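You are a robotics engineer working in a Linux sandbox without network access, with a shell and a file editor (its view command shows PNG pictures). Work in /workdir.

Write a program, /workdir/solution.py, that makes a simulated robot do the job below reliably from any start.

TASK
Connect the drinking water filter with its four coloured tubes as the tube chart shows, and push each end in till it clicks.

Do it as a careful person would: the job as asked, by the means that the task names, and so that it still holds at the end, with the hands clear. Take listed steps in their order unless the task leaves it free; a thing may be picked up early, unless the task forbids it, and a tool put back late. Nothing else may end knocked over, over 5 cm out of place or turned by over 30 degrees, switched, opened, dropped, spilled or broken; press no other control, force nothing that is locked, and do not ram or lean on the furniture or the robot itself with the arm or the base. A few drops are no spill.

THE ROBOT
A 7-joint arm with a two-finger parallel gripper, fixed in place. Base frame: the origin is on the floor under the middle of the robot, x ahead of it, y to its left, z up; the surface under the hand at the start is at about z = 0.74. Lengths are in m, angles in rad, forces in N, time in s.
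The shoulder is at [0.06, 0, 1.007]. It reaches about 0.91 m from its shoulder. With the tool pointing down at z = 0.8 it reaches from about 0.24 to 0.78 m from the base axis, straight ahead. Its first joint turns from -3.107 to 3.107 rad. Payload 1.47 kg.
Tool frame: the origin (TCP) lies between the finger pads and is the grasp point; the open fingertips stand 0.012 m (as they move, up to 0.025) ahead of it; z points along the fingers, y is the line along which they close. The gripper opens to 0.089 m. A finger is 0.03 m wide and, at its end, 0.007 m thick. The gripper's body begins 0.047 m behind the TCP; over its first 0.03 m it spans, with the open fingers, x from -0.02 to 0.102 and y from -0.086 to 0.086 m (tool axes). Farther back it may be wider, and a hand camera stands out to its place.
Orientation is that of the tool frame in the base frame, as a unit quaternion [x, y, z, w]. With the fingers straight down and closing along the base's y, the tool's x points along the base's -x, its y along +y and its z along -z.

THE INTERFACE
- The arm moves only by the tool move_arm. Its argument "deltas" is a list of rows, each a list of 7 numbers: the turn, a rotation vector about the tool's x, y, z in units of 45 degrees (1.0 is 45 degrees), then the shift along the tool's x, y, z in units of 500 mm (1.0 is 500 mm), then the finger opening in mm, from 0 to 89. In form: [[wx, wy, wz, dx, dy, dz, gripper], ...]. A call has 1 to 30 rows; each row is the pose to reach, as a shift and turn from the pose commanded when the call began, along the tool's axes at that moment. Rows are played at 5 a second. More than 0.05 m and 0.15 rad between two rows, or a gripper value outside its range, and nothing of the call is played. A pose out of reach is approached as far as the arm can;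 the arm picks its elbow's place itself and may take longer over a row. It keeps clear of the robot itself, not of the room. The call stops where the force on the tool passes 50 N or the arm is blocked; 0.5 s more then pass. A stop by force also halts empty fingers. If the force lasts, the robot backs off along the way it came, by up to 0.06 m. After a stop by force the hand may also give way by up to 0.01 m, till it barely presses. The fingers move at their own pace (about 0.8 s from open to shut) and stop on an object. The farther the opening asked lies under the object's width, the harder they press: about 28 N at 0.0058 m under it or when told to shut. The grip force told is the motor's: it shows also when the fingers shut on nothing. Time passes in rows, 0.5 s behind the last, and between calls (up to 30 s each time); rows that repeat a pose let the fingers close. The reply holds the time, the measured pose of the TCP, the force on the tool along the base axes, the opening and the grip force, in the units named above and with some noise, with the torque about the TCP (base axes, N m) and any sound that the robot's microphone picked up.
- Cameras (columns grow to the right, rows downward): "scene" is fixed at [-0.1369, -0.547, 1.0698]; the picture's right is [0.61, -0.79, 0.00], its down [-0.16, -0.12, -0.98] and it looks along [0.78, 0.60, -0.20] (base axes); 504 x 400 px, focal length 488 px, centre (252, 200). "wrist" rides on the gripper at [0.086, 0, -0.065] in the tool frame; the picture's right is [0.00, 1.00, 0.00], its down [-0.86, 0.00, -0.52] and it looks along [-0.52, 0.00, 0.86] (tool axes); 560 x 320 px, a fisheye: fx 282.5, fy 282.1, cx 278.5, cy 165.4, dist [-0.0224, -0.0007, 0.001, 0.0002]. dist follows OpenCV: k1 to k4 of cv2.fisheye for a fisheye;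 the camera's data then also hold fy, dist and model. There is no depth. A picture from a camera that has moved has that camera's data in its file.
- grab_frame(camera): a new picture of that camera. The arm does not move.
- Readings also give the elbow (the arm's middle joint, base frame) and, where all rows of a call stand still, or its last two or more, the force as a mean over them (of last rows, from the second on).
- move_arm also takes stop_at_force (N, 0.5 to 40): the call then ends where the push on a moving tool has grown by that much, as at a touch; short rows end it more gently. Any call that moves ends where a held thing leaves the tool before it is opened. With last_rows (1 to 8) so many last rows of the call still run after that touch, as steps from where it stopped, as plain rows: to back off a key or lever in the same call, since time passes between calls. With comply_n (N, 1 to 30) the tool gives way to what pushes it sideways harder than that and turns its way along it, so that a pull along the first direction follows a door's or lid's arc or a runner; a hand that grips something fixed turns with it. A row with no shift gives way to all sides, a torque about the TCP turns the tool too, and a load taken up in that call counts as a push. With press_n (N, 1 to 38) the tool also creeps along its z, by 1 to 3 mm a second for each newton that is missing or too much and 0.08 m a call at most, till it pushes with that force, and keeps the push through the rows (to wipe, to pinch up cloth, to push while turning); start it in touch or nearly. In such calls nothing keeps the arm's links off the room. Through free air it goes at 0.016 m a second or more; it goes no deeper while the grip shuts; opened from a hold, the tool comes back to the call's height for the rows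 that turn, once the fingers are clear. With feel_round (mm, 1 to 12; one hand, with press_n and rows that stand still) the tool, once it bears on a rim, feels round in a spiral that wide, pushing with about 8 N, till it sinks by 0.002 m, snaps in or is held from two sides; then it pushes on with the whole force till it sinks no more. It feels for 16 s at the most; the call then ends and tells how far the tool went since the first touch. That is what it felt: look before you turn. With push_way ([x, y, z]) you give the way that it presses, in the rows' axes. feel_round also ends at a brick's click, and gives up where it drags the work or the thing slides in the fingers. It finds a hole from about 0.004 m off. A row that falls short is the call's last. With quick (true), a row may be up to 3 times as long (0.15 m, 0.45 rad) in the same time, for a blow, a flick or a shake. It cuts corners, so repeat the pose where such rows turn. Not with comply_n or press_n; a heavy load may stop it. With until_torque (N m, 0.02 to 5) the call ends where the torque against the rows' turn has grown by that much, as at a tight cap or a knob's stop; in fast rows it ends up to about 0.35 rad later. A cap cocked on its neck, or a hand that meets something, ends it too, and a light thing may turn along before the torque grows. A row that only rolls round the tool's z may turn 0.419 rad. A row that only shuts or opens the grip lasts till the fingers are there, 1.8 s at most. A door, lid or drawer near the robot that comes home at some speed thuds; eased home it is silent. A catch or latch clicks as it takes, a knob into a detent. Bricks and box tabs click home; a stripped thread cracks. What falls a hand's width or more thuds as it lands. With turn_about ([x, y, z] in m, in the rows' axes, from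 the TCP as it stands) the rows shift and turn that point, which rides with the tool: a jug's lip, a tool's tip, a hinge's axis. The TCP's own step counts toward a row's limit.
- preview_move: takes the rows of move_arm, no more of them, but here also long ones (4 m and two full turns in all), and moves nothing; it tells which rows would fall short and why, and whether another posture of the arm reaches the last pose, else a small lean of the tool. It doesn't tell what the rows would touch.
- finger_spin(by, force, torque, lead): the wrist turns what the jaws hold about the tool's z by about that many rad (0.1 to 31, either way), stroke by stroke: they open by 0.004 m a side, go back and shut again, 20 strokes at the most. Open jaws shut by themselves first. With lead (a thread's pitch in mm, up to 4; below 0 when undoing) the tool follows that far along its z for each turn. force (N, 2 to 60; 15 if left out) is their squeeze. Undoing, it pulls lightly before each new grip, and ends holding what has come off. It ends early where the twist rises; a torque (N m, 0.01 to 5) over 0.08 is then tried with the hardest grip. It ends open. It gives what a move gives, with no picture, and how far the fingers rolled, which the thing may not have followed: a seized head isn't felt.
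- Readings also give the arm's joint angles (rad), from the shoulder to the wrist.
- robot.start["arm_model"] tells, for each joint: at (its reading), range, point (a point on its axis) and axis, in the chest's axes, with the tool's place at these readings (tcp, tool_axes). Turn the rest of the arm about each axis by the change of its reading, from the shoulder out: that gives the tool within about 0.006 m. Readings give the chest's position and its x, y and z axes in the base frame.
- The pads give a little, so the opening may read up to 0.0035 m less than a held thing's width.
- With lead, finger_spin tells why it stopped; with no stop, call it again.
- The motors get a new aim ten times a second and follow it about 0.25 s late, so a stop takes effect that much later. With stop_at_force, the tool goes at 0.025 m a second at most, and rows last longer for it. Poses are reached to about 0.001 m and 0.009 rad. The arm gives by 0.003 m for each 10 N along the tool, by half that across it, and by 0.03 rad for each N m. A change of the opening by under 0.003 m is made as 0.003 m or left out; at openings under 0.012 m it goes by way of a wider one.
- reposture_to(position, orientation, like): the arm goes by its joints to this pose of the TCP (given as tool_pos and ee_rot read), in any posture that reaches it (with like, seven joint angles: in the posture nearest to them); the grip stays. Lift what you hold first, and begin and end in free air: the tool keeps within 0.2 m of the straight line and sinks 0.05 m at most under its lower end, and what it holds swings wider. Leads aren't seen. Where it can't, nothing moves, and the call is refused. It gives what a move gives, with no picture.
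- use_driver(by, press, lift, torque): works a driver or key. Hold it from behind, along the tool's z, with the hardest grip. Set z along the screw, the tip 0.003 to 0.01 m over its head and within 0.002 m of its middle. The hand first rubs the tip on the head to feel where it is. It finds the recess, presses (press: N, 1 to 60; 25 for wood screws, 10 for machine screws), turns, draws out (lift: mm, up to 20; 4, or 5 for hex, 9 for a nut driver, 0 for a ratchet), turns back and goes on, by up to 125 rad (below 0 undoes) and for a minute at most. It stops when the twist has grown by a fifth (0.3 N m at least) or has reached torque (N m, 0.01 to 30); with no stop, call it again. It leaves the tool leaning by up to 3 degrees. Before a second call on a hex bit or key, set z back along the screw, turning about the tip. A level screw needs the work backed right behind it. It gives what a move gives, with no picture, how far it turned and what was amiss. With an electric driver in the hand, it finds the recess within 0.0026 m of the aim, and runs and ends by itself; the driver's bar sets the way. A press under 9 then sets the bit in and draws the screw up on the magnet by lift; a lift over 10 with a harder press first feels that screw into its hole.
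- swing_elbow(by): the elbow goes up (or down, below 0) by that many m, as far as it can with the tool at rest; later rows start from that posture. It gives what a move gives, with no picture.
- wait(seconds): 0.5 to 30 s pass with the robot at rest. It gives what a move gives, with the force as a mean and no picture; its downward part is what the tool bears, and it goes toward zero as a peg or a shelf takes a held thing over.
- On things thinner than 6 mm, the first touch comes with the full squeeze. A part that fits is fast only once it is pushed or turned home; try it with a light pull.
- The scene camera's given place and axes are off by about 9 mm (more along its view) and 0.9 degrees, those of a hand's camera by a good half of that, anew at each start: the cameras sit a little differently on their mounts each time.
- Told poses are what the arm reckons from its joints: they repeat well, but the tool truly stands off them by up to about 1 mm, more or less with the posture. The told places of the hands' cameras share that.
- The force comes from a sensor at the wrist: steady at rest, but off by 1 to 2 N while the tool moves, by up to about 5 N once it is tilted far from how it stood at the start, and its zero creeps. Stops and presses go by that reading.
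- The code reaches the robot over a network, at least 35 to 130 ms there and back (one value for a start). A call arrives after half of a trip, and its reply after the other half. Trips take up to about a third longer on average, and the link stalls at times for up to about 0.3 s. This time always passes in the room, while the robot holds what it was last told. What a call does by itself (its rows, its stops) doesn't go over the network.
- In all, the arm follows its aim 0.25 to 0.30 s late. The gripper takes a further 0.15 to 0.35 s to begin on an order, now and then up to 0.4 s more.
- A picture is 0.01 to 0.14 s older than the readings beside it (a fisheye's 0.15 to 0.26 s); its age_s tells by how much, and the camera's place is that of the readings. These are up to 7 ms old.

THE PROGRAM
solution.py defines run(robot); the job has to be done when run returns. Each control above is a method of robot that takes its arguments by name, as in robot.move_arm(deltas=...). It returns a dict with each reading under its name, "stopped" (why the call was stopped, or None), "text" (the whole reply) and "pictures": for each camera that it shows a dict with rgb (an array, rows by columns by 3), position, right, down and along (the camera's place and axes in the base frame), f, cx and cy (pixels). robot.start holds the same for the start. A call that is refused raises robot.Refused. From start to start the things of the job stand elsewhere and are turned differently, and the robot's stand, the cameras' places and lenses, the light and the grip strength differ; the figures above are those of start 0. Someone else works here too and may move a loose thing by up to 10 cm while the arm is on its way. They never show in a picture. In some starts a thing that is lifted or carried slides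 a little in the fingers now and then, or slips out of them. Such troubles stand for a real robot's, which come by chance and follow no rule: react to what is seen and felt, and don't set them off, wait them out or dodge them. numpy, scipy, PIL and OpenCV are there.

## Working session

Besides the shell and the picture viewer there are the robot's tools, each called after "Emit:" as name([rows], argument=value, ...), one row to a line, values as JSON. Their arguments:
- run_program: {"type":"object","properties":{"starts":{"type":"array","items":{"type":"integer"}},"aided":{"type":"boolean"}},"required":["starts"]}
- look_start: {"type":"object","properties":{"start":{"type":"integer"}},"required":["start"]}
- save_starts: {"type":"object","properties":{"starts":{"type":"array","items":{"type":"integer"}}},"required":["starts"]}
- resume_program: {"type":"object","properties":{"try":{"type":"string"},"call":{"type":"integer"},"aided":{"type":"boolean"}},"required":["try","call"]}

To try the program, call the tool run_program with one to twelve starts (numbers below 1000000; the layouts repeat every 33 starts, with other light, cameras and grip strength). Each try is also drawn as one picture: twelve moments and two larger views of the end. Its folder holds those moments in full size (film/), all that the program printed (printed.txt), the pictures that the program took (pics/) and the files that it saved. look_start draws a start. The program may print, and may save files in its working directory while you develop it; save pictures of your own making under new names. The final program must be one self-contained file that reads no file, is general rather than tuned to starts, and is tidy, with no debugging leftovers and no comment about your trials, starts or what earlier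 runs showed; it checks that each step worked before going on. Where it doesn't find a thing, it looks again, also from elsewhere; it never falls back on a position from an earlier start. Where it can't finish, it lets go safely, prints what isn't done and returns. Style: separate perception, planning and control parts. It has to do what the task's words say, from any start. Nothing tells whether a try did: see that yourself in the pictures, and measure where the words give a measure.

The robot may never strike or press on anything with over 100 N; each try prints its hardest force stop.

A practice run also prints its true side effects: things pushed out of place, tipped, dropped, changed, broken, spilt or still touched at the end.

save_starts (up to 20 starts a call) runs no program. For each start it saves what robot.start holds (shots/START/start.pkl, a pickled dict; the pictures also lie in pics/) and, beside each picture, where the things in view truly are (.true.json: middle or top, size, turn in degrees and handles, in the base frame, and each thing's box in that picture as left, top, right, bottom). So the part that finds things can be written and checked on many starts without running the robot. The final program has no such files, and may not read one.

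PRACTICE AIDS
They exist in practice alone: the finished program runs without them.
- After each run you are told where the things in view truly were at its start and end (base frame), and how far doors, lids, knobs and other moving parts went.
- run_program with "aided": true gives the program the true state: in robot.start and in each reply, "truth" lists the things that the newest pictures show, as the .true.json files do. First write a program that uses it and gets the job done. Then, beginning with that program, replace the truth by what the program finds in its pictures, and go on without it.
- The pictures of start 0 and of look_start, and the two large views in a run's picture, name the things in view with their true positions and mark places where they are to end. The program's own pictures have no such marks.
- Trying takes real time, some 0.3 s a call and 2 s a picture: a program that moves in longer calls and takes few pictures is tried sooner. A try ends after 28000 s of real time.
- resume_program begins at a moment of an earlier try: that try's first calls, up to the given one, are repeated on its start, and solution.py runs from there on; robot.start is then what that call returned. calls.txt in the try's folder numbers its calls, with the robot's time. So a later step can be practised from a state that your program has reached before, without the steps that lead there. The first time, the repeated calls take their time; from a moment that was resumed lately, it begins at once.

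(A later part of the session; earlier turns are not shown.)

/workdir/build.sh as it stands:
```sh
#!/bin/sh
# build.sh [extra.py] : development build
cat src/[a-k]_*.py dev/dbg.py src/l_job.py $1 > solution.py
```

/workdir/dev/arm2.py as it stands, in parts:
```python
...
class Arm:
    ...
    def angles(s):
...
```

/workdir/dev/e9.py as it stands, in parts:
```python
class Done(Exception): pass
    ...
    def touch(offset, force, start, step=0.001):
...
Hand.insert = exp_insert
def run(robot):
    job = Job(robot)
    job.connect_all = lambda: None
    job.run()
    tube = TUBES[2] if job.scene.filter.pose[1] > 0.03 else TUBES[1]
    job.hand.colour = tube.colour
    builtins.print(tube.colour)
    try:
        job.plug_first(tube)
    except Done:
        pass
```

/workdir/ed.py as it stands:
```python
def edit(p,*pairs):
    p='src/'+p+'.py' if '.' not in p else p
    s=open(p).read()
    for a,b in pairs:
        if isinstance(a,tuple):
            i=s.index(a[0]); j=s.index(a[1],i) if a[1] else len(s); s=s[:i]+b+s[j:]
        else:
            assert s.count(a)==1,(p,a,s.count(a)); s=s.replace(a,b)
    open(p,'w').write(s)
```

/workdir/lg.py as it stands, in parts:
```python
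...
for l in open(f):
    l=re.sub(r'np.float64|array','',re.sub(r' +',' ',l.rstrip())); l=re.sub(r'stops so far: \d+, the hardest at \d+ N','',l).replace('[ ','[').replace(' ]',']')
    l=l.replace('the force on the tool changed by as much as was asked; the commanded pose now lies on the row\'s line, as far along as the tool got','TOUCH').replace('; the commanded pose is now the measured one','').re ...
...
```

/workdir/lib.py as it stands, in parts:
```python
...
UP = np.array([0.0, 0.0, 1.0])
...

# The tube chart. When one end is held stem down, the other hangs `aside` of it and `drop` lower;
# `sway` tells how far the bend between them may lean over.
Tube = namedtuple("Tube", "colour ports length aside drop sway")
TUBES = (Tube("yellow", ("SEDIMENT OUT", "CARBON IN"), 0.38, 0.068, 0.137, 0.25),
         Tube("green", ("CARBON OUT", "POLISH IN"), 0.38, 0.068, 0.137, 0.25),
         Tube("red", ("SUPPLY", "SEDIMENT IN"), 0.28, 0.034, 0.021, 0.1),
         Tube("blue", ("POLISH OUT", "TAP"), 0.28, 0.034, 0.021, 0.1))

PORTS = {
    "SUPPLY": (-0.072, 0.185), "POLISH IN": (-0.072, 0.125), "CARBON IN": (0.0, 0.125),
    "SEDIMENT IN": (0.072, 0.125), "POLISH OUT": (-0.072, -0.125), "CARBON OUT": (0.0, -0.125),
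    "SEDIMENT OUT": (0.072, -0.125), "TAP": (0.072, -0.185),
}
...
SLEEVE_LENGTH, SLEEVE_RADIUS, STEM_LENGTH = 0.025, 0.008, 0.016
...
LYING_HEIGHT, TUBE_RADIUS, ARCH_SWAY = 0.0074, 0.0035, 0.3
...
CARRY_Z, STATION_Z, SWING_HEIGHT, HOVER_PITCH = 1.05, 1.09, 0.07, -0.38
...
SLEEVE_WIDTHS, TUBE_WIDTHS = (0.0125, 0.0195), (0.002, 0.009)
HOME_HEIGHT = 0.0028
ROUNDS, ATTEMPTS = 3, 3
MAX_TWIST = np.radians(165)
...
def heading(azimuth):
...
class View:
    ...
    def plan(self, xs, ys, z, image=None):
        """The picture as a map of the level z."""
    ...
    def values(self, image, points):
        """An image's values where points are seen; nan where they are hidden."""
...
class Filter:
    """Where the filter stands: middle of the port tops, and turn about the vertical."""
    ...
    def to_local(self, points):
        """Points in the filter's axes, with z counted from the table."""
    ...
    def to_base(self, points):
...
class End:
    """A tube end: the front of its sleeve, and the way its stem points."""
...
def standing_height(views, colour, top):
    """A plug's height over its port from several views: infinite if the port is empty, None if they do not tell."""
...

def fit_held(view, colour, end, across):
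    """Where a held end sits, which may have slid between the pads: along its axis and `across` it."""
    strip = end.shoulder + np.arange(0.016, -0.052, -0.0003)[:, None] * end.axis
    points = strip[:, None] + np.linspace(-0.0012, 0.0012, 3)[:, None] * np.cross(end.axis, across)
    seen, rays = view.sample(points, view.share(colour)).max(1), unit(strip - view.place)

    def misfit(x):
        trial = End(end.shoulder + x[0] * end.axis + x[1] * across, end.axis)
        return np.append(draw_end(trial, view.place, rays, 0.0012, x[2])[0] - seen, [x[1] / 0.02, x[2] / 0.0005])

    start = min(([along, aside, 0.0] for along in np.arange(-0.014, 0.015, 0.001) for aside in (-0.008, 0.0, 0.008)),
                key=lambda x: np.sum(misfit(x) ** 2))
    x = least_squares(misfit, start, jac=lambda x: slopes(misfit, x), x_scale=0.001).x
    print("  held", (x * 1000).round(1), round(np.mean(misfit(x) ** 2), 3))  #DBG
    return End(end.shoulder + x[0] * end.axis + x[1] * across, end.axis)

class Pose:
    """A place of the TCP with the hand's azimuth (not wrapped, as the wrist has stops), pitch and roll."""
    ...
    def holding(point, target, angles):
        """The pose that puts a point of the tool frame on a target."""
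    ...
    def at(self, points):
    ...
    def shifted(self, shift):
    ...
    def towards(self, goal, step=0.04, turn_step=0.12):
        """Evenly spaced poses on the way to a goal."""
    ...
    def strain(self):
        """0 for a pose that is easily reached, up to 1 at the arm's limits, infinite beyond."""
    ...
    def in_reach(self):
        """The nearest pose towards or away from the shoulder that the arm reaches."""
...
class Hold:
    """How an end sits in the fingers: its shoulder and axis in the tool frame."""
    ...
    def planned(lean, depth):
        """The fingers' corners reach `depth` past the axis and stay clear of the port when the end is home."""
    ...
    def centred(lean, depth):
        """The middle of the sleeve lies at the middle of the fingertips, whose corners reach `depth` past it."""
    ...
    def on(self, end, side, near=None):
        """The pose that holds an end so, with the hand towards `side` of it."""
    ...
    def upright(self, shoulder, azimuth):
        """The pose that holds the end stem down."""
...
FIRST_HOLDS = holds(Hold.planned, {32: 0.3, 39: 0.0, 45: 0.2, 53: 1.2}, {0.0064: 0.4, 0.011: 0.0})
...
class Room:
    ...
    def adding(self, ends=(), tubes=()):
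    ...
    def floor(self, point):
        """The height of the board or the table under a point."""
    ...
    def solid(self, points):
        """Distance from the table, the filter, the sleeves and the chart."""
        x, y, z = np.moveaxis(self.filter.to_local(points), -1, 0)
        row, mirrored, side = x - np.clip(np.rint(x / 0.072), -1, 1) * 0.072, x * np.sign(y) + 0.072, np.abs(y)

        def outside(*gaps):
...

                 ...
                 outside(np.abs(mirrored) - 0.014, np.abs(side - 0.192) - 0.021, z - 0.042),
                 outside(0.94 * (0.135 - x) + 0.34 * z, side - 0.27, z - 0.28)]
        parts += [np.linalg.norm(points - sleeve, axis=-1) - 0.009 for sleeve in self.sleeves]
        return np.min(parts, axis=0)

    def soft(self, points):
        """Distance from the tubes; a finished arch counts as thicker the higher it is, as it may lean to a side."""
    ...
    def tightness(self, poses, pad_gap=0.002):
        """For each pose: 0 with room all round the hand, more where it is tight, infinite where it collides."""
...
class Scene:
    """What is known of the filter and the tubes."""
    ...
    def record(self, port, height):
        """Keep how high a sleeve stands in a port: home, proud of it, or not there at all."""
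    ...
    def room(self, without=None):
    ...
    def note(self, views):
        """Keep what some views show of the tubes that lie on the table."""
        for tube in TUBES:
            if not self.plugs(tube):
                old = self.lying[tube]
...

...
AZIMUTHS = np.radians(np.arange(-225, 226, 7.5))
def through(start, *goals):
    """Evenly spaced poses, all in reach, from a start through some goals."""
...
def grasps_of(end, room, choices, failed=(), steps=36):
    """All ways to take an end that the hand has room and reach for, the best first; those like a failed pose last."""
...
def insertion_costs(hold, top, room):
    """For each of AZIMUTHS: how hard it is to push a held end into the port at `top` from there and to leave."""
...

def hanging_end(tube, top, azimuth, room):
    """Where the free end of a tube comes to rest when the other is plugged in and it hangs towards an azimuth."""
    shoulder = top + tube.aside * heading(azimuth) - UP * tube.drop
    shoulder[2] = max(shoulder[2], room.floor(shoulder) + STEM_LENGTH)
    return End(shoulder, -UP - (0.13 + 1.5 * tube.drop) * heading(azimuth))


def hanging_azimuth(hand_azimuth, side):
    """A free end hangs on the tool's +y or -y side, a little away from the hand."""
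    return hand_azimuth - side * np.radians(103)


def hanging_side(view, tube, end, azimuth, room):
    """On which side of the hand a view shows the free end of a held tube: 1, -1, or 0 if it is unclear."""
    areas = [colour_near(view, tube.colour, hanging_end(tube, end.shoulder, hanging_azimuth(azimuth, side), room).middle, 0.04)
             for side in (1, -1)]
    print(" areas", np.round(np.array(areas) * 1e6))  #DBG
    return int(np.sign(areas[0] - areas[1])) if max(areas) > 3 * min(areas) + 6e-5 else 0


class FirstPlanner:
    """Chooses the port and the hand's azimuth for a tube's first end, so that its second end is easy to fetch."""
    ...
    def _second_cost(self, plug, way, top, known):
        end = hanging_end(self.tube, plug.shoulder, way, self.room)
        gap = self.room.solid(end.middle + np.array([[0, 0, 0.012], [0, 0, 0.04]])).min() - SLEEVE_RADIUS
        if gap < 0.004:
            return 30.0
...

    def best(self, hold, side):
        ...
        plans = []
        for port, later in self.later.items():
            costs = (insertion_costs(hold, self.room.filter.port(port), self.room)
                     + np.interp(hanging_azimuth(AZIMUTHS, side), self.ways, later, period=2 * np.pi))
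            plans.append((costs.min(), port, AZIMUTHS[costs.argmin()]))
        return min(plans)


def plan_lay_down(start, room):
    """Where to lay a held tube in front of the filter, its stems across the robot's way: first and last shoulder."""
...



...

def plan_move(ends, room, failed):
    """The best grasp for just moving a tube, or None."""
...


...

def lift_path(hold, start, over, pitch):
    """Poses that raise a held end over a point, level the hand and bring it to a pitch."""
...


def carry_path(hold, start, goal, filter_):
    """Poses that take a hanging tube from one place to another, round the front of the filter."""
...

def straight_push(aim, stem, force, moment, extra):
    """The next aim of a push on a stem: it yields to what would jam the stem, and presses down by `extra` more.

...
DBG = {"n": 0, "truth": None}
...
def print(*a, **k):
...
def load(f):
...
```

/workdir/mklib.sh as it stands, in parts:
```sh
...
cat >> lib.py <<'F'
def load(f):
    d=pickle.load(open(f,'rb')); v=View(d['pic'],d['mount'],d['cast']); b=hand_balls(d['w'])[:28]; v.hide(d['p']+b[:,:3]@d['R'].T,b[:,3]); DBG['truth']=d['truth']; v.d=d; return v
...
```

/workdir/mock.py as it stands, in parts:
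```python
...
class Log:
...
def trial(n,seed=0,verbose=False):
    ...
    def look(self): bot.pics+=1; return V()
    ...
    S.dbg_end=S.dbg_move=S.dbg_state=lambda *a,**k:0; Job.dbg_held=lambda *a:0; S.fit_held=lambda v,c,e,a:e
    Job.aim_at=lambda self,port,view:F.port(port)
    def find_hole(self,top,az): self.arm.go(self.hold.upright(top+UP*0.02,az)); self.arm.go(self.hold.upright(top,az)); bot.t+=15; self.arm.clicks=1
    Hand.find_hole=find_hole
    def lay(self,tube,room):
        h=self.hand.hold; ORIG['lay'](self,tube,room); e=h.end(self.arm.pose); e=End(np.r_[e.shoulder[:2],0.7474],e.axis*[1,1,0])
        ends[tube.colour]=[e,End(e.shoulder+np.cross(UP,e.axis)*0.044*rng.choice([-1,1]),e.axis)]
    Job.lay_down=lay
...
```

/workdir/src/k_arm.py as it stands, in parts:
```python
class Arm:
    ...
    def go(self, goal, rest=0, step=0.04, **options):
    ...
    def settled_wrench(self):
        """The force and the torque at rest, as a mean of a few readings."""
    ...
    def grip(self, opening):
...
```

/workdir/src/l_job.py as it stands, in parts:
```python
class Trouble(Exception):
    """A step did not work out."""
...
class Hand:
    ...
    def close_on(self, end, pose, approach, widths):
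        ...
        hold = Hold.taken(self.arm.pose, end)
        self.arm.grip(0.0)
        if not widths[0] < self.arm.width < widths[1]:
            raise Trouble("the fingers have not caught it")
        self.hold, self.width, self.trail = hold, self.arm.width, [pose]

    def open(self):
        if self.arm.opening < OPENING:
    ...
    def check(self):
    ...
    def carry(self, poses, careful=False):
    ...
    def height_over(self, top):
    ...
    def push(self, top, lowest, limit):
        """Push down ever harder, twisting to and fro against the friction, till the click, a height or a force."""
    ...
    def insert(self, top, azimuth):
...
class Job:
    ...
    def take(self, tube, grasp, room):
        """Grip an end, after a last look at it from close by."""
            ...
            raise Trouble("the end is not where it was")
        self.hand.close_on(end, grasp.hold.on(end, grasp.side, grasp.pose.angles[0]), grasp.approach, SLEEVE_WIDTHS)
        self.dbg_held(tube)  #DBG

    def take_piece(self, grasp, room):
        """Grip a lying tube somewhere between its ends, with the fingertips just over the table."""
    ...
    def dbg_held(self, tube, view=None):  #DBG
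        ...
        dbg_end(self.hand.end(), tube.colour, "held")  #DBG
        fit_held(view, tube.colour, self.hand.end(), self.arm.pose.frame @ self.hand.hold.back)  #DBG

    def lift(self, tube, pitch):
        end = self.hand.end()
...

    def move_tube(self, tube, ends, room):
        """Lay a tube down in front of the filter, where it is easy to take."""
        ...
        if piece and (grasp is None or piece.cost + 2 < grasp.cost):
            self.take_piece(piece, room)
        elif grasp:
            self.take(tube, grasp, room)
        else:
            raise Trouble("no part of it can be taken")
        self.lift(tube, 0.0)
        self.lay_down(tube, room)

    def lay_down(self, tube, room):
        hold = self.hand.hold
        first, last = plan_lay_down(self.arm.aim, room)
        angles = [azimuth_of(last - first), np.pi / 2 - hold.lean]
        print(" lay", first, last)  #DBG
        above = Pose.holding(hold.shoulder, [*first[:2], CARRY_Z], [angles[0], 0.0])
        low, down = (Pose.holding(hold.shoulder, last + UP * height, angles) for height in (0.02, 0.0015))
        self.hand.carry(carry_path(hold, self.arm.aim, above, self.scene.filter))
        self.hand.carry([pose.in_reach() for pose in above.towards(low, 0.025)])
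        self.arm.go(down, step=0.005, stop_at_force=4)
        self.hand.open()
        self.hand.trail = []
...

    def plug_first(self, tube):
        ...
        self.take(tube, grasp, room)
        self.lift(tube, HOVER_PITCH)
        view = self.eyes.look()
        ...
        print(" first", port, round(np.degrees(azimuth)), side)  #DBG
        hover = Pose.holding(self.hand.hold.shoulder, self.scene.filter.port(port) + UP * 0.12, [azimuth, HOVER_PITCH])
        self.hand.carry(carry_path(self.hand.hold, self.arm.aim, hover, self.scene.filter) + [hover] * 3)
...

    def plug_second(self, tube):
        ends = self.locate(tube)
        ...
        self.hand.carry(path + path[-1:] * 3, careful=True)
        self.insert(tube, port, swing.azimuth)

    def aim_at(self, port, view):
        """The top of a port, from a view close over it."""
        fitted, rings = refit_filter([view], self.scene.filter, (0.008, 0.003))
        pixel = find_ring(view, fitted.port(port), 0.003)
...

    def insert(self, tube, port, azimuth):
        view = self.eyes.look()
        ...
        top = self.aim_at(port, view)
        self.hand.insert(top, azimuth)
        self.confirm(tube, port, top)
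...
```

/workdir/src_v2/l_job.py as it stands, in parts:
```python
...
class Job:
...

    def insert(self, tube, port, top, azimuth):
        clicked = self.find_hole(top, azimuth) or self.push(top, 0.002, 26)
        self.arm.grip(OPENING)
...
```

```bash
cd /workdir && cp -r src src_v4 && python3 - <<'E'
from ed import edit
edit('a_head',
(('# The tube chart.','PORTS = {'),'''# The tube chart. When one end is held stem down, the other hangs `aside` of it and `drop` lower;
# `sway` tells how far the bend between them may lean over. A long tube's free end reaches the table,
# so it is set down `splay` farther out, clear of the filter.
Tube = namedtuple("Tube", "colour ports length aside drop sway splay")
TUBES = (Tube("yellow", ("SEDIMENT OUT", "CARBON IN"), 0.38, 0.08, 0.15, 0.25, 0.1),
         Tube("green", ("CARBON OUT", "POLISH IN"), 0.38, 0.08, 0.15, 0.25, 0.1),
         Tube("red", ("SUPPLY", "SEDIMENT IN"), 0.28, 0.034, 0.021, 0.1, 0.0),
         Tube("blue", ("POLISH OUT", "TAP"), 0.28, 0.034, 0.021, 0.1, 0.0))

'''),
('HOME_HEIGHT = 0.0028','HOME_HEIGHT = 0.0032'))
edit('h_room',('side - 0.27, z - 0.28','side - 0.3, z - 0.28'))
edit('i_plan',
(('def hanging_end(','def hanging_side('),'''def hanging_end(tube, top, azimuth, room):
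    """Where the free end of a tube comes to rest when the other is plugged in and it hangs towards an azimuth."""
    for aside in tube.aside + tube.splay * np.linspace(0, 0.4, 9):
        shoulder = top + aside * heading(azimuth) - UP * tube.drop
        if room.floor(shoulder - 0.01 * heading(azimuth)) == room.filter.table_z:
            break
    shoulder[2] = max(shoulder[2], room.floor(shoulder) + STEM_LENGTH)
    return End(shoulder, -UP - (0.13 + tube.drop) * heading(azimuth))


def hanging_azimuth(tube, hand_azimuth, side):
    """A free end hangs on the tool's +y or -y side, a little away from the hand."""
    return hand_azimuth - side * np.radians(115 if tube.splay else 103)


def landing_pose(tube, hold, top, azimuth, side):
    """The pose beside a port from which a first end goes over to it, drawing the free end along the table."""
    return hold.upright(top + tube.splay * heading(hanging_azimuth(tube, azimuth, side)) + UP * 0.03, azimuth)


'''),
('hanging_end(tube, end.shoulder, hanging_azimuth(azimuth, side), room).middle, 0.04)','hanging_end(tube, end.shoulder, hanging_azimuth(tube, azimuth, side), room).middle, 0.04)'),
('''        gap = self.room.solid(end.middle + np.array([[0, 0, 0.012], [0, 0, 0.04]])).min() - SLEEVE_RADIUS
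''','''        lane = end.middle + np.linspace(-0.4, 1, 10)[:, None] * self.tube.splay * heading(way)
        gap = self.room.solid(np.concatenate([lane + UP * 0.012, lane + UP * 0.04])).min() - SLEEVE_RADIUS
'''),
(('            costs = (insertion_costs(hold, self.room.filter.port(port), self.room)','            plans.append((costs.min(), port'),'''            top = self.room.filter.port(port)
            landings = [landing_pose(self.tube, hold, top, azimuth, side) for azimuth in AZIMUTHS]
            costs = (np.maximum(insertion_costs(hold, top, self.room), self.room.tightness(landings) + [pose.strain() for pose in landings])
                     + np.interp(hanging_azimuth(self.tube, AZIMUTHS, side), self.ways, later, period=2 * np.pi))
'''),
(('def plan_lay_down(','def plan_move('),'''def plan_lay_down(start, room, ways):
    """Where to lay a held tube in front of the filter, its stem pointing one of some ways along it: first and last shoulder."""
    plans = []
    for x, y, way in itertools.product((-0.27, -0.245, -0.22), np.arange(-0.2, 0.21, 0.05), ways):
        first, last = room.filter.to_base([[x, y - way * 0.2, LYING_HEIGHT], [x, y, LYING_HEIGHT]])
        bed = np.linspace(first, last, 11)
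        gaps = np.minimum(room.soft(bed), 0.08)
        cramped = max(0.32 - np.linalg.norm(last[:2]), 0)
        cost = -100 * gaps[-4:].min() - 20 * gaps.min() + np.linalg.norm((first - start.position)[:2]) + 2 * abs(y) + 10 * x + 50 * cramped
        plans.append((cost, first, last))
    return min(plans, key=lambda plan: plan[0])[1:]


def trailing_side(grasp, ends, lying):
    """Whether the rest of a loose tube lies on the +y (1) or the -y (-1) side of the hand that takes one end."""
    others = [end.middle for end in ends if end is not grasp.end]
    rest = others[0] if others else lying.mean(0) if len(lying) else grasp.end.middle
    return 1 if (rest - grasp.end.middle) @ grasp.pose.frame[:, 1] >= 0 else -1


def plan_first(ends, lying, room, planner, failed):
    """The best grasp for plugging a loose tube in, as (cost, grasp, side the tube will hang on), or None."""
    plans, known = [], {}
    for end in ends:
        for grasp in grasps_of(end, room.adding([other for other in ends if other is not end]), FIRST_HOLDS, failed)[:40]:
            side = trailing_side(grasp, ends, lying)
            key = (side, *grasp.hold.shoulder)
            if key not in known:
                known[key] = planner.best(grasp.hold, side)[0]
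            plans.append((grasp.cost + known[key] + 5 * (1 - end.match), grasp, side))
    return min(plans, key=lambda plan: plan[0], default=None)


'''),
('def lift_path(','''def drag_path(start, course, room):
    """Poses that draw a tube away from the chart, which it could pick up otherwise; none if it lies clear of it."""
    x, y, _ = room.filter.to_local(course).T
    under = x[np.abs(y) < 0.36].max(initial=0.0) - 0.115
    if under < 0:
        return []
    outwards = np.sign(room.filter.to_local(start.position)[1])
    paths = [through(start, start.shifted(UP * height), start.shifted(room.filter.axes @ [-length, outwards * aside * length, height]).in_reach())
             for length in [min(under + 0.06, 0.2)] for height in (0.04, 0.07, 0.1) for aside in (0.4, 0.0)]
    return next((path for path in paths if room.gaps(path[1:])[0].min() > 0.015), paths[-1])


def lift_path('''),
('def straight_push(','''class HoleSearch:
    """Odds for where a port's hole is from the place aimed at. A held end shifts mainly along the hand, not across it."""

    def __init__(self):
        self.offsets = np.mgrid[-0.014:0.0141:0.0005, -0.005:0.0051:0.0005].reshape(2, -1).T
        self.odds = sum(weight * np.exp(-np.sum((self.offsets / spread) ** 2, axis=1) / 2)
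                        for weight, spread in ((1.0, (0.0015, 0.0008)), (0.1, (0.006, 0.001)), (0.005, (0.006, 0.003))))
        self.catches = cdist(self.offsets, self.offsets) < 0.0014

    def best(self):
        return self.offsets[np.argmax(self.catches @ self.odds)]

    def missed(self, offset, depth):
        """Take in a touch that went `depth` past the rim: on the rim, in the hole's chamfer, or (infinite) beside the port."""
        distances = np.linalg.norm(self.offsets - offset, axis=1) * 1000
        if depth < 0.0007:
            self.odds *= np.interp(distances, (1.0, 2.8, 9.5, 12.5), (0.1, 1.0, 1.0, 0.02))
        elif np.isfinite(depth):
            self.odds *= np.interp(distances, (0.5, 1.3, 2.5, 3.7, 9.5, 11.0), (0.25, 1.0, 1.0, 0.02, 0.02, 0.2))
        else:
            self.odds *= np.interp(distances, (8.0, 11.0), (0.01, 1.0))


def straight_push('''))
edit('l_job',
(('    def find_hole(','    def load('),'''    def touch(self, spot, azimuth, start, force):
        """Lower the stem on a spot of a port's top, from a height: how far it sinks past the top, infinite if nothing stops it."""
        above = self.hold.upright(spot + UP * (STEM_LENGTH + start), azimuth)
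        clear = self.arm.aim.shifted(UP * max(above.position[2] - self.arm.aim.position[2], 0.0))
        self.carry([clear] + clear.towards(above, 0.01) + [above])
        touched = not self.arm.go(above.shifted(-UP * (start + 0.011)), step=0.001, stop_at_force=force)
        self.check()
        depth = STEM_LENGTH - self.height_over(spot)
        return depth if touched and depth < 0.009 else np.inf

    def find_hole(self, top, azimuth):
        """Set the stem into a port's hole: feel how high the rim is, then try the likeliest places."""
        axes, search = np.array([heading(azimuth), heading(azimuth + np.pi / 2)]), HoleSearch()
        self.carry(self.arm.aim.towards(self.hold.upright(top + UP * (STEM_LENGTH + 0.008), azimuth), 0.01))
        self.unloaded = self.arm.settled_wrench()
        for offset in RIM_SPOTS:
            depth = self.touch(top + offset @ axes, azimuth, 0.008, 4)
            if np.isfinite(depth):
                break
            search.missed(offset, depth)
        else:
            raise Trouble("the port is not felt")
        self.hold = Hold(self.hold.shoulder - depth * self.hold.axis, self.hold.lean)
        search.missed(offset, 0.0)
        for _ in range(TOUCHES):
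            offset = search.best()
            depth = self.touch(top + offset @ axes, azimuth, 0.003, 6)
            print("  touch", offset * 1000, round(depth * 1000, 1))  #DBG
            if 0.0027 < depth < np.inf:
                return
            search.missed(offset, depth)
        raise Trouble("the port's hole was not found")

'''),
('''        self.arm.grip(0.0)
        self.push(top, 0.001, 34)
        if not self.arm.clicks:
            self.hold = Hold.pressing''','''        self.arm.grip(0.0)
        if not SLEEVE_WIDTHS[0] < self.arm.width < SLEEVE_WIDTHS[1]:
            return self.open()
        self.push(top, 0.001, 34)
        if not self.arm.clicks:
            self.hold = Hold.pressing'''),
(('    def lift(self, tube, pitch):','    def move_tube('),'''    def lift(self, tube, pitch, room):
        hold, end = self.hand.hold, self.hand.end()
        course = np.concatenate([self.scene.lying[tube], [end.shoulder - end.axis * tube.length / 2]])
        drag = drag_path(self.arm.aim, course, room)
        print(" drag", len(drag))  #DBG
        start = drag[-1] if drag else self.arm.aim
        over = hold.end(start).middle - (0.0 if drag else 0.06) * end.axis
        over[2] = CARRY_Z
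        path = drag + lift_path(hold, start, over, pitch)
        self.scene.lying[tube] = np.zeros((0, 3))
        self.hand.carry(path + path[-1:] * 2, careful=True)

'''),
('''            self.take_piece(piece, room)
        elif grasp:
            self.take(tube, grasp, room)
''','''            ways = (-1, 1)
            self.take_piece(piece, room)
        elif grasp:
            ways = (trailing_side(grasp, ends, self.scene.lying[tube]),)
            self.take(tube, grasp, room)
'''),
('''        self.lift(tube, 0.0)
        self.lay_down(tube, room)

    def lay_down(self, tube, room):
        hold = self.hand.hold
        first, last = plan_lay_down(self.arm.aim, room)''','''        self.lift(tube, 0.0, room)
        self.lay_down(tube, room, ways)

    def lay_down(self, tube, room, ways):
        hold = self.hand.hold
        first, last = plan_lay_down(self.arm.aim, room, ways)'''),
('self.lift(tube, HOVER_PITCH)','self.lift(tube, HOVER_PITCH, room)'),
(('        hover = Pose.holding(self.hand.hold.shoulder, self.scene.filter.port(port) + UP * 0.12','    def plug_second('),'''        hold = self.hand.hold
        landing = landing_pose(tube, hold, self.scene.filter.port(port), azimuth, side)
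        hover = Pose.holding(hold.shoulder, hold.end(landing).shoulder + UP * 0.09, [azimuth, HOVER_PITCH]).in_reach()
        self.hand.carry(carry_path(hold, self.arm.aim, hover, self.scene.filter) + [hover] * 3)
        top = self.aim_at(port, tube)
        self.scene.hanging[tube] = hanging_end(tube, top, hanging_azimuth(tube, azimuth, side), room)
        self.hand.carry(self.arm.aim.towards(landing_pose(tube, hold, top, azimuth, side).in_reach(), 0.012))
        self.insert(tube, port, top, azimuth)

'''),
('        self.insert(tube, port, swing.azimuth)','        self.insert(tube, port, self.aim_at(port, tube), swing.azimuth)'),
('''    def aim_at(self, port, view):
        """The top of a port, from a view close over it."""
''','''    def aim_at(self, port, tube):
        """The top of a port, from a look close over it."""
        view = self.eyes.look()
        self.dbg_held(tube, view)  #DBG
'''),
(('    def insert(self, tube, port, azimuth):','        self.hand.insert(top'),'''    def insert(self, tube, port, top, azimuth):
'''),
(('            for tube in TUBES:\n                for port in self.scene.plugged.intersection','\n\ndef run('),'''            heights = {port: standing_height(views, tube.colour, self.scene.filter.port(port))
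                       for tube in TUBES for port in self.scene.plugged.intersection(tube.ports) if PORTS[port][1] * side > 0}
            seen = {port: height for port, height in heights.items() if height is not None}
            print(" inspect", {port: round(height * 1000, 1) for port, height in seen.items()})  #DBG
            usual = np.clip(np.median([*seen.values(), 0.001]), 0.0, 0.003)
            for port, height in seen.items():
                self.scene.record(port, height - usual)
'''),
('''        fit_held(view, tube.colour, self.hand.end(), self.arm.pose.frame @ self.hand.hold.back)  #DBG
''',''),
('''        self.hand.close_on(end, grasp.hold.on(end, grasp.side, grasp.pose.angles[0]), grasp.approach, SLEEVE_WIDTHS)
        self.dbg_held(tube)  #DBG
''','''        self.hand.close_on(end, grasp.hold.on(end, grasp.side, grasp.pose.angles[0]), grasp.approach, SLEEVE_WIDTHS)
'''))
edit('e_ends',(('\n\ndef fit_held(',''),''))
edit('a_head',('ROUNDS, ATTEMPTS = 3, 3','ROUNDS, ATTEMPTS, TOUCHES = 3, 3, 24\nRIM_SPOTS = np.array([(0.0, 0.0055), (0.007, 0.005), (-0.007, 0.005)])'))
edit('mock.py',('Job.aim_at=lambda self,port,view:','Job.aim_at=lambda self,port,view:'),("def lay(self,tube,room):","def lay(self,tube,room,ways):"),("ORIG['lay'](self,tube,room)","ORIG['lay'](self,tube,room,ways)"),("*0.044*rng.choice([-1,1])","*(0.15 if tube.splay else 0.07)*-ways[0]"))
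E
sh build.sh && sh mklib.sh && python3 mock.py s 0 1 2 3 4 5 6 7 8 9 10 > /tmp/m1.txt & cd /workdir; sleep 3; python3 mock.py s 11 12 13 14 15 16 17 18 19 20 21 22 > /tmp/m2.txt; wait; cat /tmp/m1.txt /tmp/m2.txt
```

```text
 0 0.55  0.04 t 744 d8 ym CI180 7/2 | gm PI68 7/4 | rm S150 3/2 | bm PO-150 2/0 {} []
 1 0.59 -0.00 t 620 d8 y CI-142 4/2 | g PI68 6/3 | rm S150 3/2 | bm PO-158 2/0 {} []
 2 0.55  0.05 t 727 d8 ym CI-135 6/2 | gm CO128 11/3 | rm S150 3/2 | b T-90 4/1 {'g': 3} []
 3 0.55  0.05 t 692 d8 ym CI-38 2/2 | gm CO128 11/2 | r S150 3/2 | bm PO-150 2/0 {'g': 3} []
 4 0.55  0.01 t 612 d8 y CI-38 4/2 | gm CO120 10/4 | r S142 2/1 | b PO-150 2/0 {'g': 15} []
 7 0.62  0.11 t 686 d8 y CI188 4/3 | gm PI-90 8/3 | rm S180 8/6 | bm PO-150 2/0 {'g': 4, 'b': 10} []
 8 0.61  0.09 t 704 d8 y CI188 4/2 | gm CO120 7/2 | rm S165 6/5 | bm PO-150 2/0 {'g': 3, 'b': 18} ['elbow 0.8', 'limit q2', 'elbow 0.9', 'limit q5', 'limit q7']
 9 0.56 -0.00 t 780 d8 ym CI-135 6/2 | gmm PI-82 20/4 | rm S142 2/1 | bm PO-158 2/1 {'g': 7} []
10 0.63  0.11 t 734 d8 ym SO105 3/2 | gm PI-90 8/3 | rm S180 12/8 | bm PO-150 2/0 {'g': 2} ['limit q1', 'OOR q [ 3']
11 0.54  0.01 t 624 d8 y SO105 3/2 | gm CO-30 13/2 | r S150 2/2 | b PO-150 2/0 {'g': 34} []
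12 0.67 -0.05 t 628 d8 y SO105 3/3 | g PI-90 5/2 | rm S158 5/4 | b PO-165 3/2 {'g': 2} []
14 0.59 -0.00 t 674 d8 y SO105 3/2! | gm CO120 6/4 | r S158 3/2 | b PO-68 4/2 {'g': 7} ['limit q6', 'OOR q [-3', 'elbow 0.8', 'limit q2', 'elbow 0.9']
15 0.62  0.05 t 621 d8 ym CI180 8/2 | gm PI68 6/2 | r S172 5/4 | b PO-158 2/0 {} []
16 0.59 -0.05 t 606 d8 y SO105 4/2! | g PI68 5/2 | r S150 3/2 | b PO-165 2/1 {} ['limit q7', 'limit q7', 'limit q7', 'OOR q [ 2', 'limit q3', 'limit q7']
17 0.54  0.00 t1053 d8 ym CI-38 2/2 | gmmmmmmm CO120 7/3!! | rm S22 4/3 | bm PO-150 2/0 {} ['limit q7', 'limit q4', 'limit q7']
20 0.59  0.00 t 640 d8 y SO112 5/2 | gm CO120 7/4 | r S150 3/2 | bm PO-158 2/0 {'g': 9} []
21 0.57 -0.01 t 677 d8 y SO98 3/2 | gm CO112 8/3 | rm S150 3/2 | bm PO-158 2/1 {'g': 16} []
22 0.61 -0.05 t 785 d8 ym SO98 3/2 | gm PI-90 8/4! | r S150 3/2 | b PO-165 2/1 {'g': 6} ['limit q7', 'OOR q [ 1', 'limit q7', 'limit q7', 'OOR q [ 3', 'limit q6']
```

```bash
cd /workdir && python3 - <<'E'
from ed import edit
edit('i_plan',('np.linspace(-0.4, 1, 10)','np.linspace(-0.2, 1, 9)'))
E
sh build.sh; sh mklib.sh; cat > t21.py <<'E'
from lib import *
import sys
for pose in ([0.59,0,0.8163,0],[0.55,0.05,0.8163,0.05],[0.66,0.1,0.8163,0]):
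    sc=Scene(Filter(pose))
    for tube in TUBES[:2]:
        room=sc.room(without=tube); P=FirstPlanner(tube,room)
        print(tube.colour,pose,'ways',np.degrees(P.ways).round().astype(int).tolist()[:3])
        for port,l in P.later.items():
            print(' ',port.ljust(12),' '.join('%2.0f'%v for v in l))
        for side in (1,-1):
            h=Hold.planned(np.radians(39),0.011); c,p,a=P.best(h,side); print('   side',side,round(c,1),p,np.degrees(a).round(),'way',np.degrees(hanging_azimuth(tube,a,side)).round()%360)
        sc.plugged|=set(tube.ports)
print(' '*14,' '.join('%2d'%(w//10) for w in range(0,360,15)))
E
python3 t21.py
```

```text
yellow [0.59, 0, 0.8163, 0] ways [0, 15, 30]
  SEDIMENT OUT 30 30 30 30 30 30 30 30 30 30 30 30 23  9  2  2 10 23 30 30 30 30 30 30
  CARBON IN    30 30 30 23  9  2  2  9 23 30 23 10 10 23 30 30 30 30 30 30 30 30 30 30
   side 1 8.6 CARBON IN -142.0 way 103.0
   side -1 2.1 SEDIMENT OUT 98.0 way 212.0
green [0.59, 0, 0.8163, 0] ways [0, 15, 30]
  CARBON OUT   30 30 30 30 30 30 30 30 30 30 30 23  9  2  2  3  8 16 20 22 28 30 30 30
  POLISH IN    30 28 22 20 22 28 30 28 23 16  9  5  5  4  5  5 11 23 30 30 30 30 30 30
   side 1 9.3 POLISH IN -90.0 way 155.0
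   side -1 4.3 POLISH IN 82.0 way 197.0
yellow [0.55, 0.05, 0.8163, 0.05] ways [0, 15, 30]
  SEDIMENT OUT 30 30 30 30 30 30 30 30 30 30 30 30 23  9  2  2  3 10 24 30 30 30 30 30
  CARBON IN    30 30 30 23  9  2  2  3 10 24 24 11 11 24 30 30 30 30 30 30 30 30 30 30
   side 1 5.8 CARBON IN -135.0 way 110.0
   side -1 2.0 CARBON IN -38.0 way 77.0
green [0.55, 0.05, 0.8163, 0.05] ways [0, 15, 30]
  CARBON OUT   30 30 30 30 30 30 30 30 30 30 30 23 10  3  2  2  7 16 20 20 23 28 30 30
  POLISH IN    30 28 23 20 18 18 25 28 23 20 20 16  8  4  3 10 23 30 30 30 30 30 30 30
   side 1 8.2 CARBON OUT -53.0 way 192.0
   side -1 3.3 POLISH IN 90.0 way 205.0
yellow [0.66, 0.1, 0.8163, 0] ways [0, 15, 30]
  SEDIMENT OUT 30 30 30 30 30 30 30 30 30 30 30 30 23  9  2  2 10 23 30 30 30 30 30 30
  CARBON IN    30 30 30 23  9  2  2  9 23 30 23 10 10 23 30 30 30 30 30 30 30 30 30 30
   side 1 7.4 CARBON IN 180.0 way 65.0
   side -1 2.4 SEDIMENT OUT 105.0 way 220.0
green [0.66, 0.1, 0.8163, 0] ways [0, 15, 30]
  CARBON OUT   30 30 30 30 30 30 30 30 30 30 30 23  9  2  2  2  3  8 16 22 28 30 30 30
  POLISH IN    30 26 18 14 20 28 30 28 23 16  7  2  2  2  2  3 11 24 30 30 30 30 30 30
   side 1 7.0 POLISH IN -90.0 way 155.0
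   side -1 2.8 POLISH IN 98.0 way 212.0
                0  1  3  4  6  7  9 10 12 13 15 16 18 19 21 22 24 25 27 28 30 31 33 34
```

```bash
cd /workdir && python3 - <<'E'
from ed import edit
edit('i_plan',('np.linspace(-0.2, 1, 9)','np.linspace(-0.2, 0.3, 5)'))
E
sh build.sh; sh mklib.sh; python3 t21.py; python3 mock.py s 0 1 2 3 4 7 8 9 10 11 > /tmp/m1.txt & python3 mock.py s 12 14 15 16 17 20 21 22 23 24 > /tmp/m2.txt; wait; cat /tmp/m1.txt /tmp/m2.txt
```

```text
yellow [0.59, 0, 0.8163, 0] ways [0, 15, 30]
  SEDIMENT OUT 30 30 30 28 25 28 30 30 30 30 30 30 23  9  2  2 10 23 30 28 25 28 30 30
  CARBON IN    30 23 10  2  2  2  2  9 23 30 23 10 10 23 30 30 30 30 30 30 30 30 30 30
   side 1 2.0 CARBON IN 165.0 way 50.0
   side -1 2.1 SEDIMENT OUT 98.0 way 212.0
green [0.59, 0, 0.8163, 0] ways [0, 15, 30]
  CARBON OUT   30 30 30 30 30 30 30 30 30 30 30 23  9  2  2  3  8 16 20 22 28 30 30 30
  POLISH IN    26 19 18 20 22 28 30 28 23 16  9  5  5  4  5  5 11 23 30 30 30 30 30 30
   side 1 9.3 POLISH IN -90.0 way 155.0
   side -1 4.3 POLISH IN 82.0 way 197.0
yellow [0.55, 0.05, 0.8163, 0.05] ways [0, 15, 30]
  SEDIMENT OUT 30 30 30 30 30 30 30 30 30 30 30 30 23  9  2  2  3 10 24 24 17 24 30 30
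  CARBON IN    30 23 10  2  2  2  2  3 10 24 24 11 11 24 30 30 30 30 30 30 30 30 30 30
   side 1 1.7 CARBON IN 172.0 way 58.0
   side -1 1.7 CARBON IN -53.0 way 62.0
green [0.55, 0.05, 0.8163, 0.05] ways [0, 15, 30]
  CARBON OUT   30 30 30 30 30 30 30 30 30 30 30 23 10  3  2  2  7 16 20 20 23 28 30 30
  POLISH IN    26 19 18 20 18 18 25 28 23 20 20 16  8  4  3 10 23 30 30 30 30 30 30 30
   side 1 8.2 CARBON OUT -53.0 way 192.0
   side -1 3.3 POLISH IN 90.0 way 205.0
yellow [0.66, 0.1, 0.8163, 0] ways [0, 15, 30]
  SEDIMENT OUT 30 30 30 28 25 28 30 30 30 30 30 30 23  9  2  2 10 23 30 27 23 27 30 30
  CARBON IN    30 28 21 13  5  2  2  9 23 30 23 10 10 23 30 30 30 30 30 30 30 30 30 30
   side 1 4.6 CARBON IN 180.0 way 65.0
   side -1 2.4 SEDIMENT OUT 105.0 way 220.0
green [0.66, 0.1, 0.8163, 0] ways [0, 15, 30]
  CARBON OUT   30 30 30 30 30 30 30 30 30 30 30 23  9  2  2  2  3  8 16 22 28 30 30 30
  POLISH IN    28 21 15 14 20 28 30 28 23 16  7  2  2  2  2  3 11 24 30 30 30 30 30 30
   side 1 7.0 POLISH IN -90.0 way 155.0
   side -1 2.8 POLISH IN 98.0 way 212.0
                0  1  3  4  6  7  9 10 12 13 15 16 18 19 21 22 24 25 27 28 30 31 33 34
 0 0.55  0.04 t 684 d8 ym CI172 2/1 | g PI82 4/4 | rm S150 3/2 | bm PO-150 2/0 {} []
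 1 0.59 -0.00 t 599 d8 y CI172 3/1 | g PI82 4/3 | rm S150 3/2 | bm PO-158 2/0 {} []
 2 0.55  0.05 t 647 d8 ym CI172 2/2 | g PI90 5/2 | rm S150 3/2 | b T-90 4/3 {} []
 3 0.55  0.05 t 595 d8 y CI172 2/1 | g PI90 4/2 | r S150 3/2 | bm PO-150 2/0 {} []
 4 0.55  0.01 t 546 d8 y CI165 2/1 | g PI90 5/3 | r S142 2/1 | b PO-150 2/0 {} []
 7 0.62  0.11 t 686 d8 y CI188 3/3 | gm PI-90 8/3 | rm S180 8/6 | bm PO-150 2/0 {'g': 4, 'b': 10} []
 8 0.61  0.09 t 698 d8 y CI188 3/2 | gm PI98 4/2 | rm S165 6/5 | bm PO-150 2/0 {'b': 18} ['elbow 0.8', 'limit q2', 'elbow 0.9']
 9 0.56 -0.00 t 633 d8 y CI172 3/1 | g PI90 7/4 | rm S142 2/1 | bm PO-158 2/1 {} []
10 0.63  0.11 t 700 d8 ym SO105 3/2 | g PI105 4/2 | rm S180 12/8 | bm PO-150 2/0 {} []
11 0.54  0.01 t 630 d8 y CI-68 3/2 | gm CO-53 9/2 | r S150 2/2 | b PO-150 2/0 {'g': 11} ['OOR q [-1']
12 0.67 -0.05 t 587 d8 y CI172 4/2 | g PI82 3/2 | rm S158 5/4 | b PO-165 3/2 {} []
14 0.59 -0.00 t 667 d8 y SO105 3/2! | gm PI82 5/2 | r S158 3/2 | b PO-68 4/2 {} ['limit q6', 'OOR q [-3', 'elbow 0.8', 'limit q2', 'elbow 0.9']
15 0.62  0.05 t 632 d8 ym CI180 3/2 | gm PI82 3/2 | r S172 5/4 | b PO-158 2/0 {} []
16 0.59 -0.05 t 536 d8 y CI165 3/1 | g PI75 3/2 | r S150 3/2 | b PO-165 2/1 {} ['limit q7', 'limit q7']
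17 0.54  0.00 t1050 d8 ym CI-45 2/2 | gmmmmmmm PI90 6/4!! | rm S22 4/3 | bm PO-150 2/0 {'r': 4} ['limit q7', 'limit q4', 'limit q7']
20 0.59  0.00 t 561 d8 y CI165 3/2 | g PI82 4/3 | r S150 3/2 | bm PO-158 2/0 {} []
21 0.57 -0.01 t 664 d8 y CI-53 3/2 | g PI90 5/4 | rm S150 3/2 | bm PO-158 2/0 {} []
22 0.61 -0.05 t 785 d8 ym SO98 3/2 | gm PI-90 8/4! | r S150 3/2 | b PO-165 2/1 {'g': 6} ['limit q7', 'OOR q [ 1', 'limit q7', 'limit q7', 'OOR q [ 3', 'limit q6']
23 0.58 -0.05 t 662 d8 y CI-53 2/1 | gm PI98 3/2 | r S53 5/3 | bm PO-165 2/1 {} ['solid 1']
24 0.57  0.00 t 671 d8 ym SO98 3/2 | g PI90 5/5 | rm S150 3/2 | b PO-68 4/3 {'r': 4} []
```

```bash
cd /workdir && (python3 mock.py v 17 > /tmp/m1.txt & python3 mock.py v 14 22 > /tmp/m2.txt; wait); cat /tmp/m1.txt /tmp/m2.txt | sed 's/np.float64//g; s/array//g' | cut -c1-900
```

```text
== 17 F [0.539 0.004] t 1050 calls 273 pics 79 reps 11 done 8 cpu 18
   y move [((1.0), 85, ([157., 5., 0.]), ([0.621, 0.291, 0.768])), None] | drag 8 | lay [0.2877 0.3677 0.7474] [0.2772 0.1679 0.7474] | plan 3.6 1.1 lean 39 [-93. 51. -0.] -1 | drag 0 | first CARBON IN -45 -1 | second SEDIMENT OUT 1.7 0.4 lean 32 [168. -36. 18.] round -165 to -120 |
   g move [((1.2), 65, ([-188., 25., 0.]), ([ 0.54 , -0.29 , 0.771])), None] | drag 7 | lay [ 0.2668 -0.0318 0.7474] [0.2772 0.1679 0.7474] | move [((1.3), 105, ([ 87., -15., 0.]), ([0.277, 0.162, 0.77 ])), None] | drag 0 | lay [ 0.2668 -0.0318 0.7474] [0.2772 0.1679 0.7474] | move [((3.2), 85, ([87., 5., 0.]), ([0.276, 0.153, 0.768])), None] | drag 0 | lay [ 0.2668 -0.0318 0.7474] [0.2772 0.1679 0.7474] |The green tube: no end lies well enough to be taken. | follow [(([ 0.539, 0.004, 0.816, -0.052]), 5), (([ 0.539, 0.004, 0.816, -0.052]), 5)] | move [((5.6), 105, ([ 87., -15., 0.]), ([0.277, 0.162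, 0.77 ])), ((0.7), 90, ([42., -0., 0.]), ([ 0.375, -0.018, 0.767]))] | drag 0 | lay [ 0.2668 -0.0318 0.7474] [0.2772 0.1679 0.7474] | move [((2.1), 105, ([ 87., -15., 0.]), ([0.127, 0.17 , 0.77 ])), None] | drag 0 | lay [ 0.2668 -0.0318 0.7474] [0.2772 0.1679 0.7474] | move [((5.6), 105, ([ 87
   r move [((1.6), 85, ([-210., 5., 0.]), ([ 0.481, -0.42 , 0.768])), None] | drag 0 | lay [ 0.2668 -0.0318 0.7474] [0.2772 0.1679 0.7474] | plan 5.9 1.7 lean 32 [87. 58. 0.] -1 | drag 0 | first SUPPLY 22 -1 | second SEDIMENT IN 3.0 0.2 lean 32 [171. -38. 7.] round -153 to 82 |
   b plan 12.9 11.2 lean 53 [150. 37. 0.] -1 | move [((1.0), 85, ([150., 5., 0.]), ([0.437, 0.292, 0.768])), None] | drag 0 | lay [0.2877 0.3677 0.7474] [0.2772 0.1679 0.7474] | plan 2.6 1.1 lean 39 [-93. 51. -0.] -1 | drag 0 | first POLISH OUT -150 -1 | second TAP 0.3 0.1 lean 32 [-76. -39. -6.] round 17 to -98 |
    ! yellow plug_first/take limit q7
    ! green plug_first/move_tube limit q4
    ! red plug_first/locate soft -4 ball 9
    ! blue plug_first/take limit q7
== 14 F [ 0.593 -0.004] t 667 calls 163 pics 55 reps 8 done 8 cpu 9
   y plan 4.0 1.1 lean 39 [172. 51. 0.] -1 | drag 0 | first SEDIMENT OUT 105 -1 | second CARBON IN 1.9 0.4 lean 32 [129. -33. -19.] round -113 to 82 |The yellow tube: the hand does not get to it. | follow [(([ 0.593, -0.004, 0.816, 0. ]), 5), (([ 0.593, -0.004, 0.816, 0. ]), 5)] | second CARBON IN 1.9 0.3 lean 32 [-69. -33. 19.] round -95 to -150 |
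   g move [((1.6), 85, ([137., 5., 0.]), ([ 0.562, -0.27 , 0.768])), None] | drag 0 | lay [0.323 0.196 0.7474] [ 0.323 -0.004 0.7474] | plan 6.1 1.1 lean 39 [-90. 51. -0.] -1 | drag 0 | first POLISH IN 82 -1 | second CARBON OUT 2.4 1.5 lean 25 [-93. -34. 14.] round 76 to -90 |
   r plan 4.5 1.1 lean 39 [-168. 51. -0.] 1 | drag 0 | first SUPPLY 158 1 | second SEDIMENT IN 2.4 0.1 lean 32 [ 99. -39. 6.] round -89 to 90 |
   b plan 5.9 2.0 lean 39 [144. 51. 0.] 1 | drag 0 | first POLISH OUT -68 1 | second TAP 2.1 0.1 lean 32 [-168. -40. -2.] round 134 to -112 |
    ! yellow plug_second/take limit q6
    ! yellow plug_second/take OOR q [-3.  -0.6  2.2  1.1 -2.7 -1.7  0.2]
    ! green plug_first/move_tube elbow 0.88
    ! green plug_first/move_tube limit q2
    ! green plug_first/locate elbow 0.92
== 22 F [ 0.61  -0.054] t 785 calls 190 pics 58 reps 7 done 8 cpu 10
   y move [((1.3), 105, ([144., -15., 0.]), ([0.701, 0.244, 0.77 ])), None] | drag 8 | lay [0.3471 0.1553 0.7474] [ 0.3402 -0.0446 0.7474] | plan 4.0 1.1 lean 39 [-92. 51. -0.] -1 | drag 0 | first SEDIMENT OUT 98 -1 | second CARBON IN 1.8 0.3 lean 32 [-65. -33. 19.] round -101 to -150 |
   g plan 10.0 1.7 lean 39 [-187. 51. 0.] 1 | move [((1.1), 65, ([-187., 25., 0.]), ([ 0.464, -0.261, 0.771])), None] | drag 0 | lay [ 0.3332 -0.2445 0.7474] [ 0.3402 -0.0446 0.7474] | plan 9.3 1.1 lean 39 [88. 51. 0.] 1 | drag 0 | first POLISH IN -90 1 | second CARBON OUT 3.2 1.2 lean 32 [-149. -41. 16.] round 135 to -98 |The green tube: it is caught on the way. | follow [(([ 0.61 , -0.054, 0.816, -0.035]), 5), (([ 0.61 , -0.054, 0.816, -0.035]), 5)] | second CARBON OUT 4.3 0.9 lean 32 [-118. -28. 18.] round 151 to -98 |
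   r plan 6.4 3.0 lean 53 [-162. 37. -0.] 1 | drag 0 | first SUPPLY 150 1 | second SEDIMENT IN 2.5 0.4 lean 32 [ 88. -38. 7.] round -68 to 90 |
   b plan 3.1 1.1 lean 39 [181. 51. -0.] -1 | drag 0 | first POLISH OUT -165 -1 | second TAP 1.3 0.1 lean 32 [-140. -39. -6.] round 82 to -128 |
    ! green plug_first/insert soft -6 ball 22
    ! green plug_second/take soft -5 ball 18
    ! green plug_second/take limit q7
    ! green plug_second OOR q [ 1.1 -0.3 -0.5  3.1  0.1 -0.3  3. ]
    ! green put_back limit q7
    ! green put_back/draw_back limit q7
    ! green follow_filter/overviews soft -6 ball 18
    ! green follow_filter/overviews OOR q [ 3.  -0.7 -2.5  0.9  2.7 -1.6 -0.3]
    ! green follow_filter/overviews limit q6
```

```bash
cd /workdir && python3 - <<'E'
from ed import edit
edit('i_plan',
(('        bed = np.linspace(first, last, 11)','    return min(plans, key=lambda plan: plan[0])[1:]'),'''        gaps = np.minimum(room.soft(np.linspace(first, last, 11)), 0.08)
        strain = max(hold.on(End(last, last - first), UP).strain() for hold in (Hold.planned(0.7, 0.011), Hold.centred(1.5, 0.011)))
        cost = (-100 * gaps[-4:].min() - 20 * gaps.min() + np.linalg.norm((first - start.position)[:2]) + 2 * abs(y)
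                + 10 * x + 4 * min(strain, 5))
        plans.append((cost, first, last))
'''))
E
sh build.sh; python3 mock.py s 17 0 2 3 4 9 11 25 26 27 > /tmp/m1.txt & python3 mock.py s 28 29 30 31 32 5 6 13 18 19 > /tmp/m2.txt; wait; cat /tmp/m1.txt /tmp/m2.txt
```

```text
17 0.54  0.00 t 729 d8 ym CI-45 2/2 | gm CO-53 10/2 | rm S150 3/2 | bm PO-150 2/0 {'g': 14} []
 0 0.55  0.04 t 678 d8 ym CI172 2/1 | g PI82 4/4 | rm S150 3/2 | bm PO-150 2/0 {} []
 2 0.55  0.05 t 633 d8 ym CI172 2/2 | g PI90 5/2 | rm S150 3/2 | b T-90 4/3 {} []
 3 0.55  0.05 t 590 d8 y CI172 2/1 | g PI90 4/2 | r S150 3/2 | bm PO-150 2/0 {} []
 4 0.55  0.01 t 546 d8 y CI165 2/1 | g PI90 5/3 | r S142 2/1 | b PO-150 2/0 {} []
 9 0.56 -0.00 t 627 d8 y CI172 3/1 | g PI90 7/4 | rm S142 2/1 | bm PO-158 2/1 {} []
11 0.54  0.01 t 627 d8 y CI-68 3/2 | gm CO-53 9/2 | r S150 2/2 | b PO-150 2/0 {'g': 11} ['OOR q [-1']
26 0.66  0.05 t 691 d8 ym SO105 3/3 | g PI98 3/2 | rm S172 7/5 | bm PO-158 2/1 {} []
29 0.64  0.01 t 641 d8 ym SO98 3/2 | gm PI82 3/1 | r S165 6/4 | b PO-158 2/1 {} []
30 0.55  0.04 t 584 d8 y CI172 2/2 | gm CO-53 9/2 | r S150 3/2 | b PO-150 2/0 {'g': 12} []
31 0.59 -0.01 t 628 d8 y CI165 3/2 | g PI82 5/3 | rm S150 3/2 | bm PO-165 2/0 {} []
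32 0.55 -0.00 t 703 d8 ym CI-68 3/1 | gm CO-60 10/2 | rm S135 2/1 | b PO-158 2/0 {} ['OOR q [-2']
```

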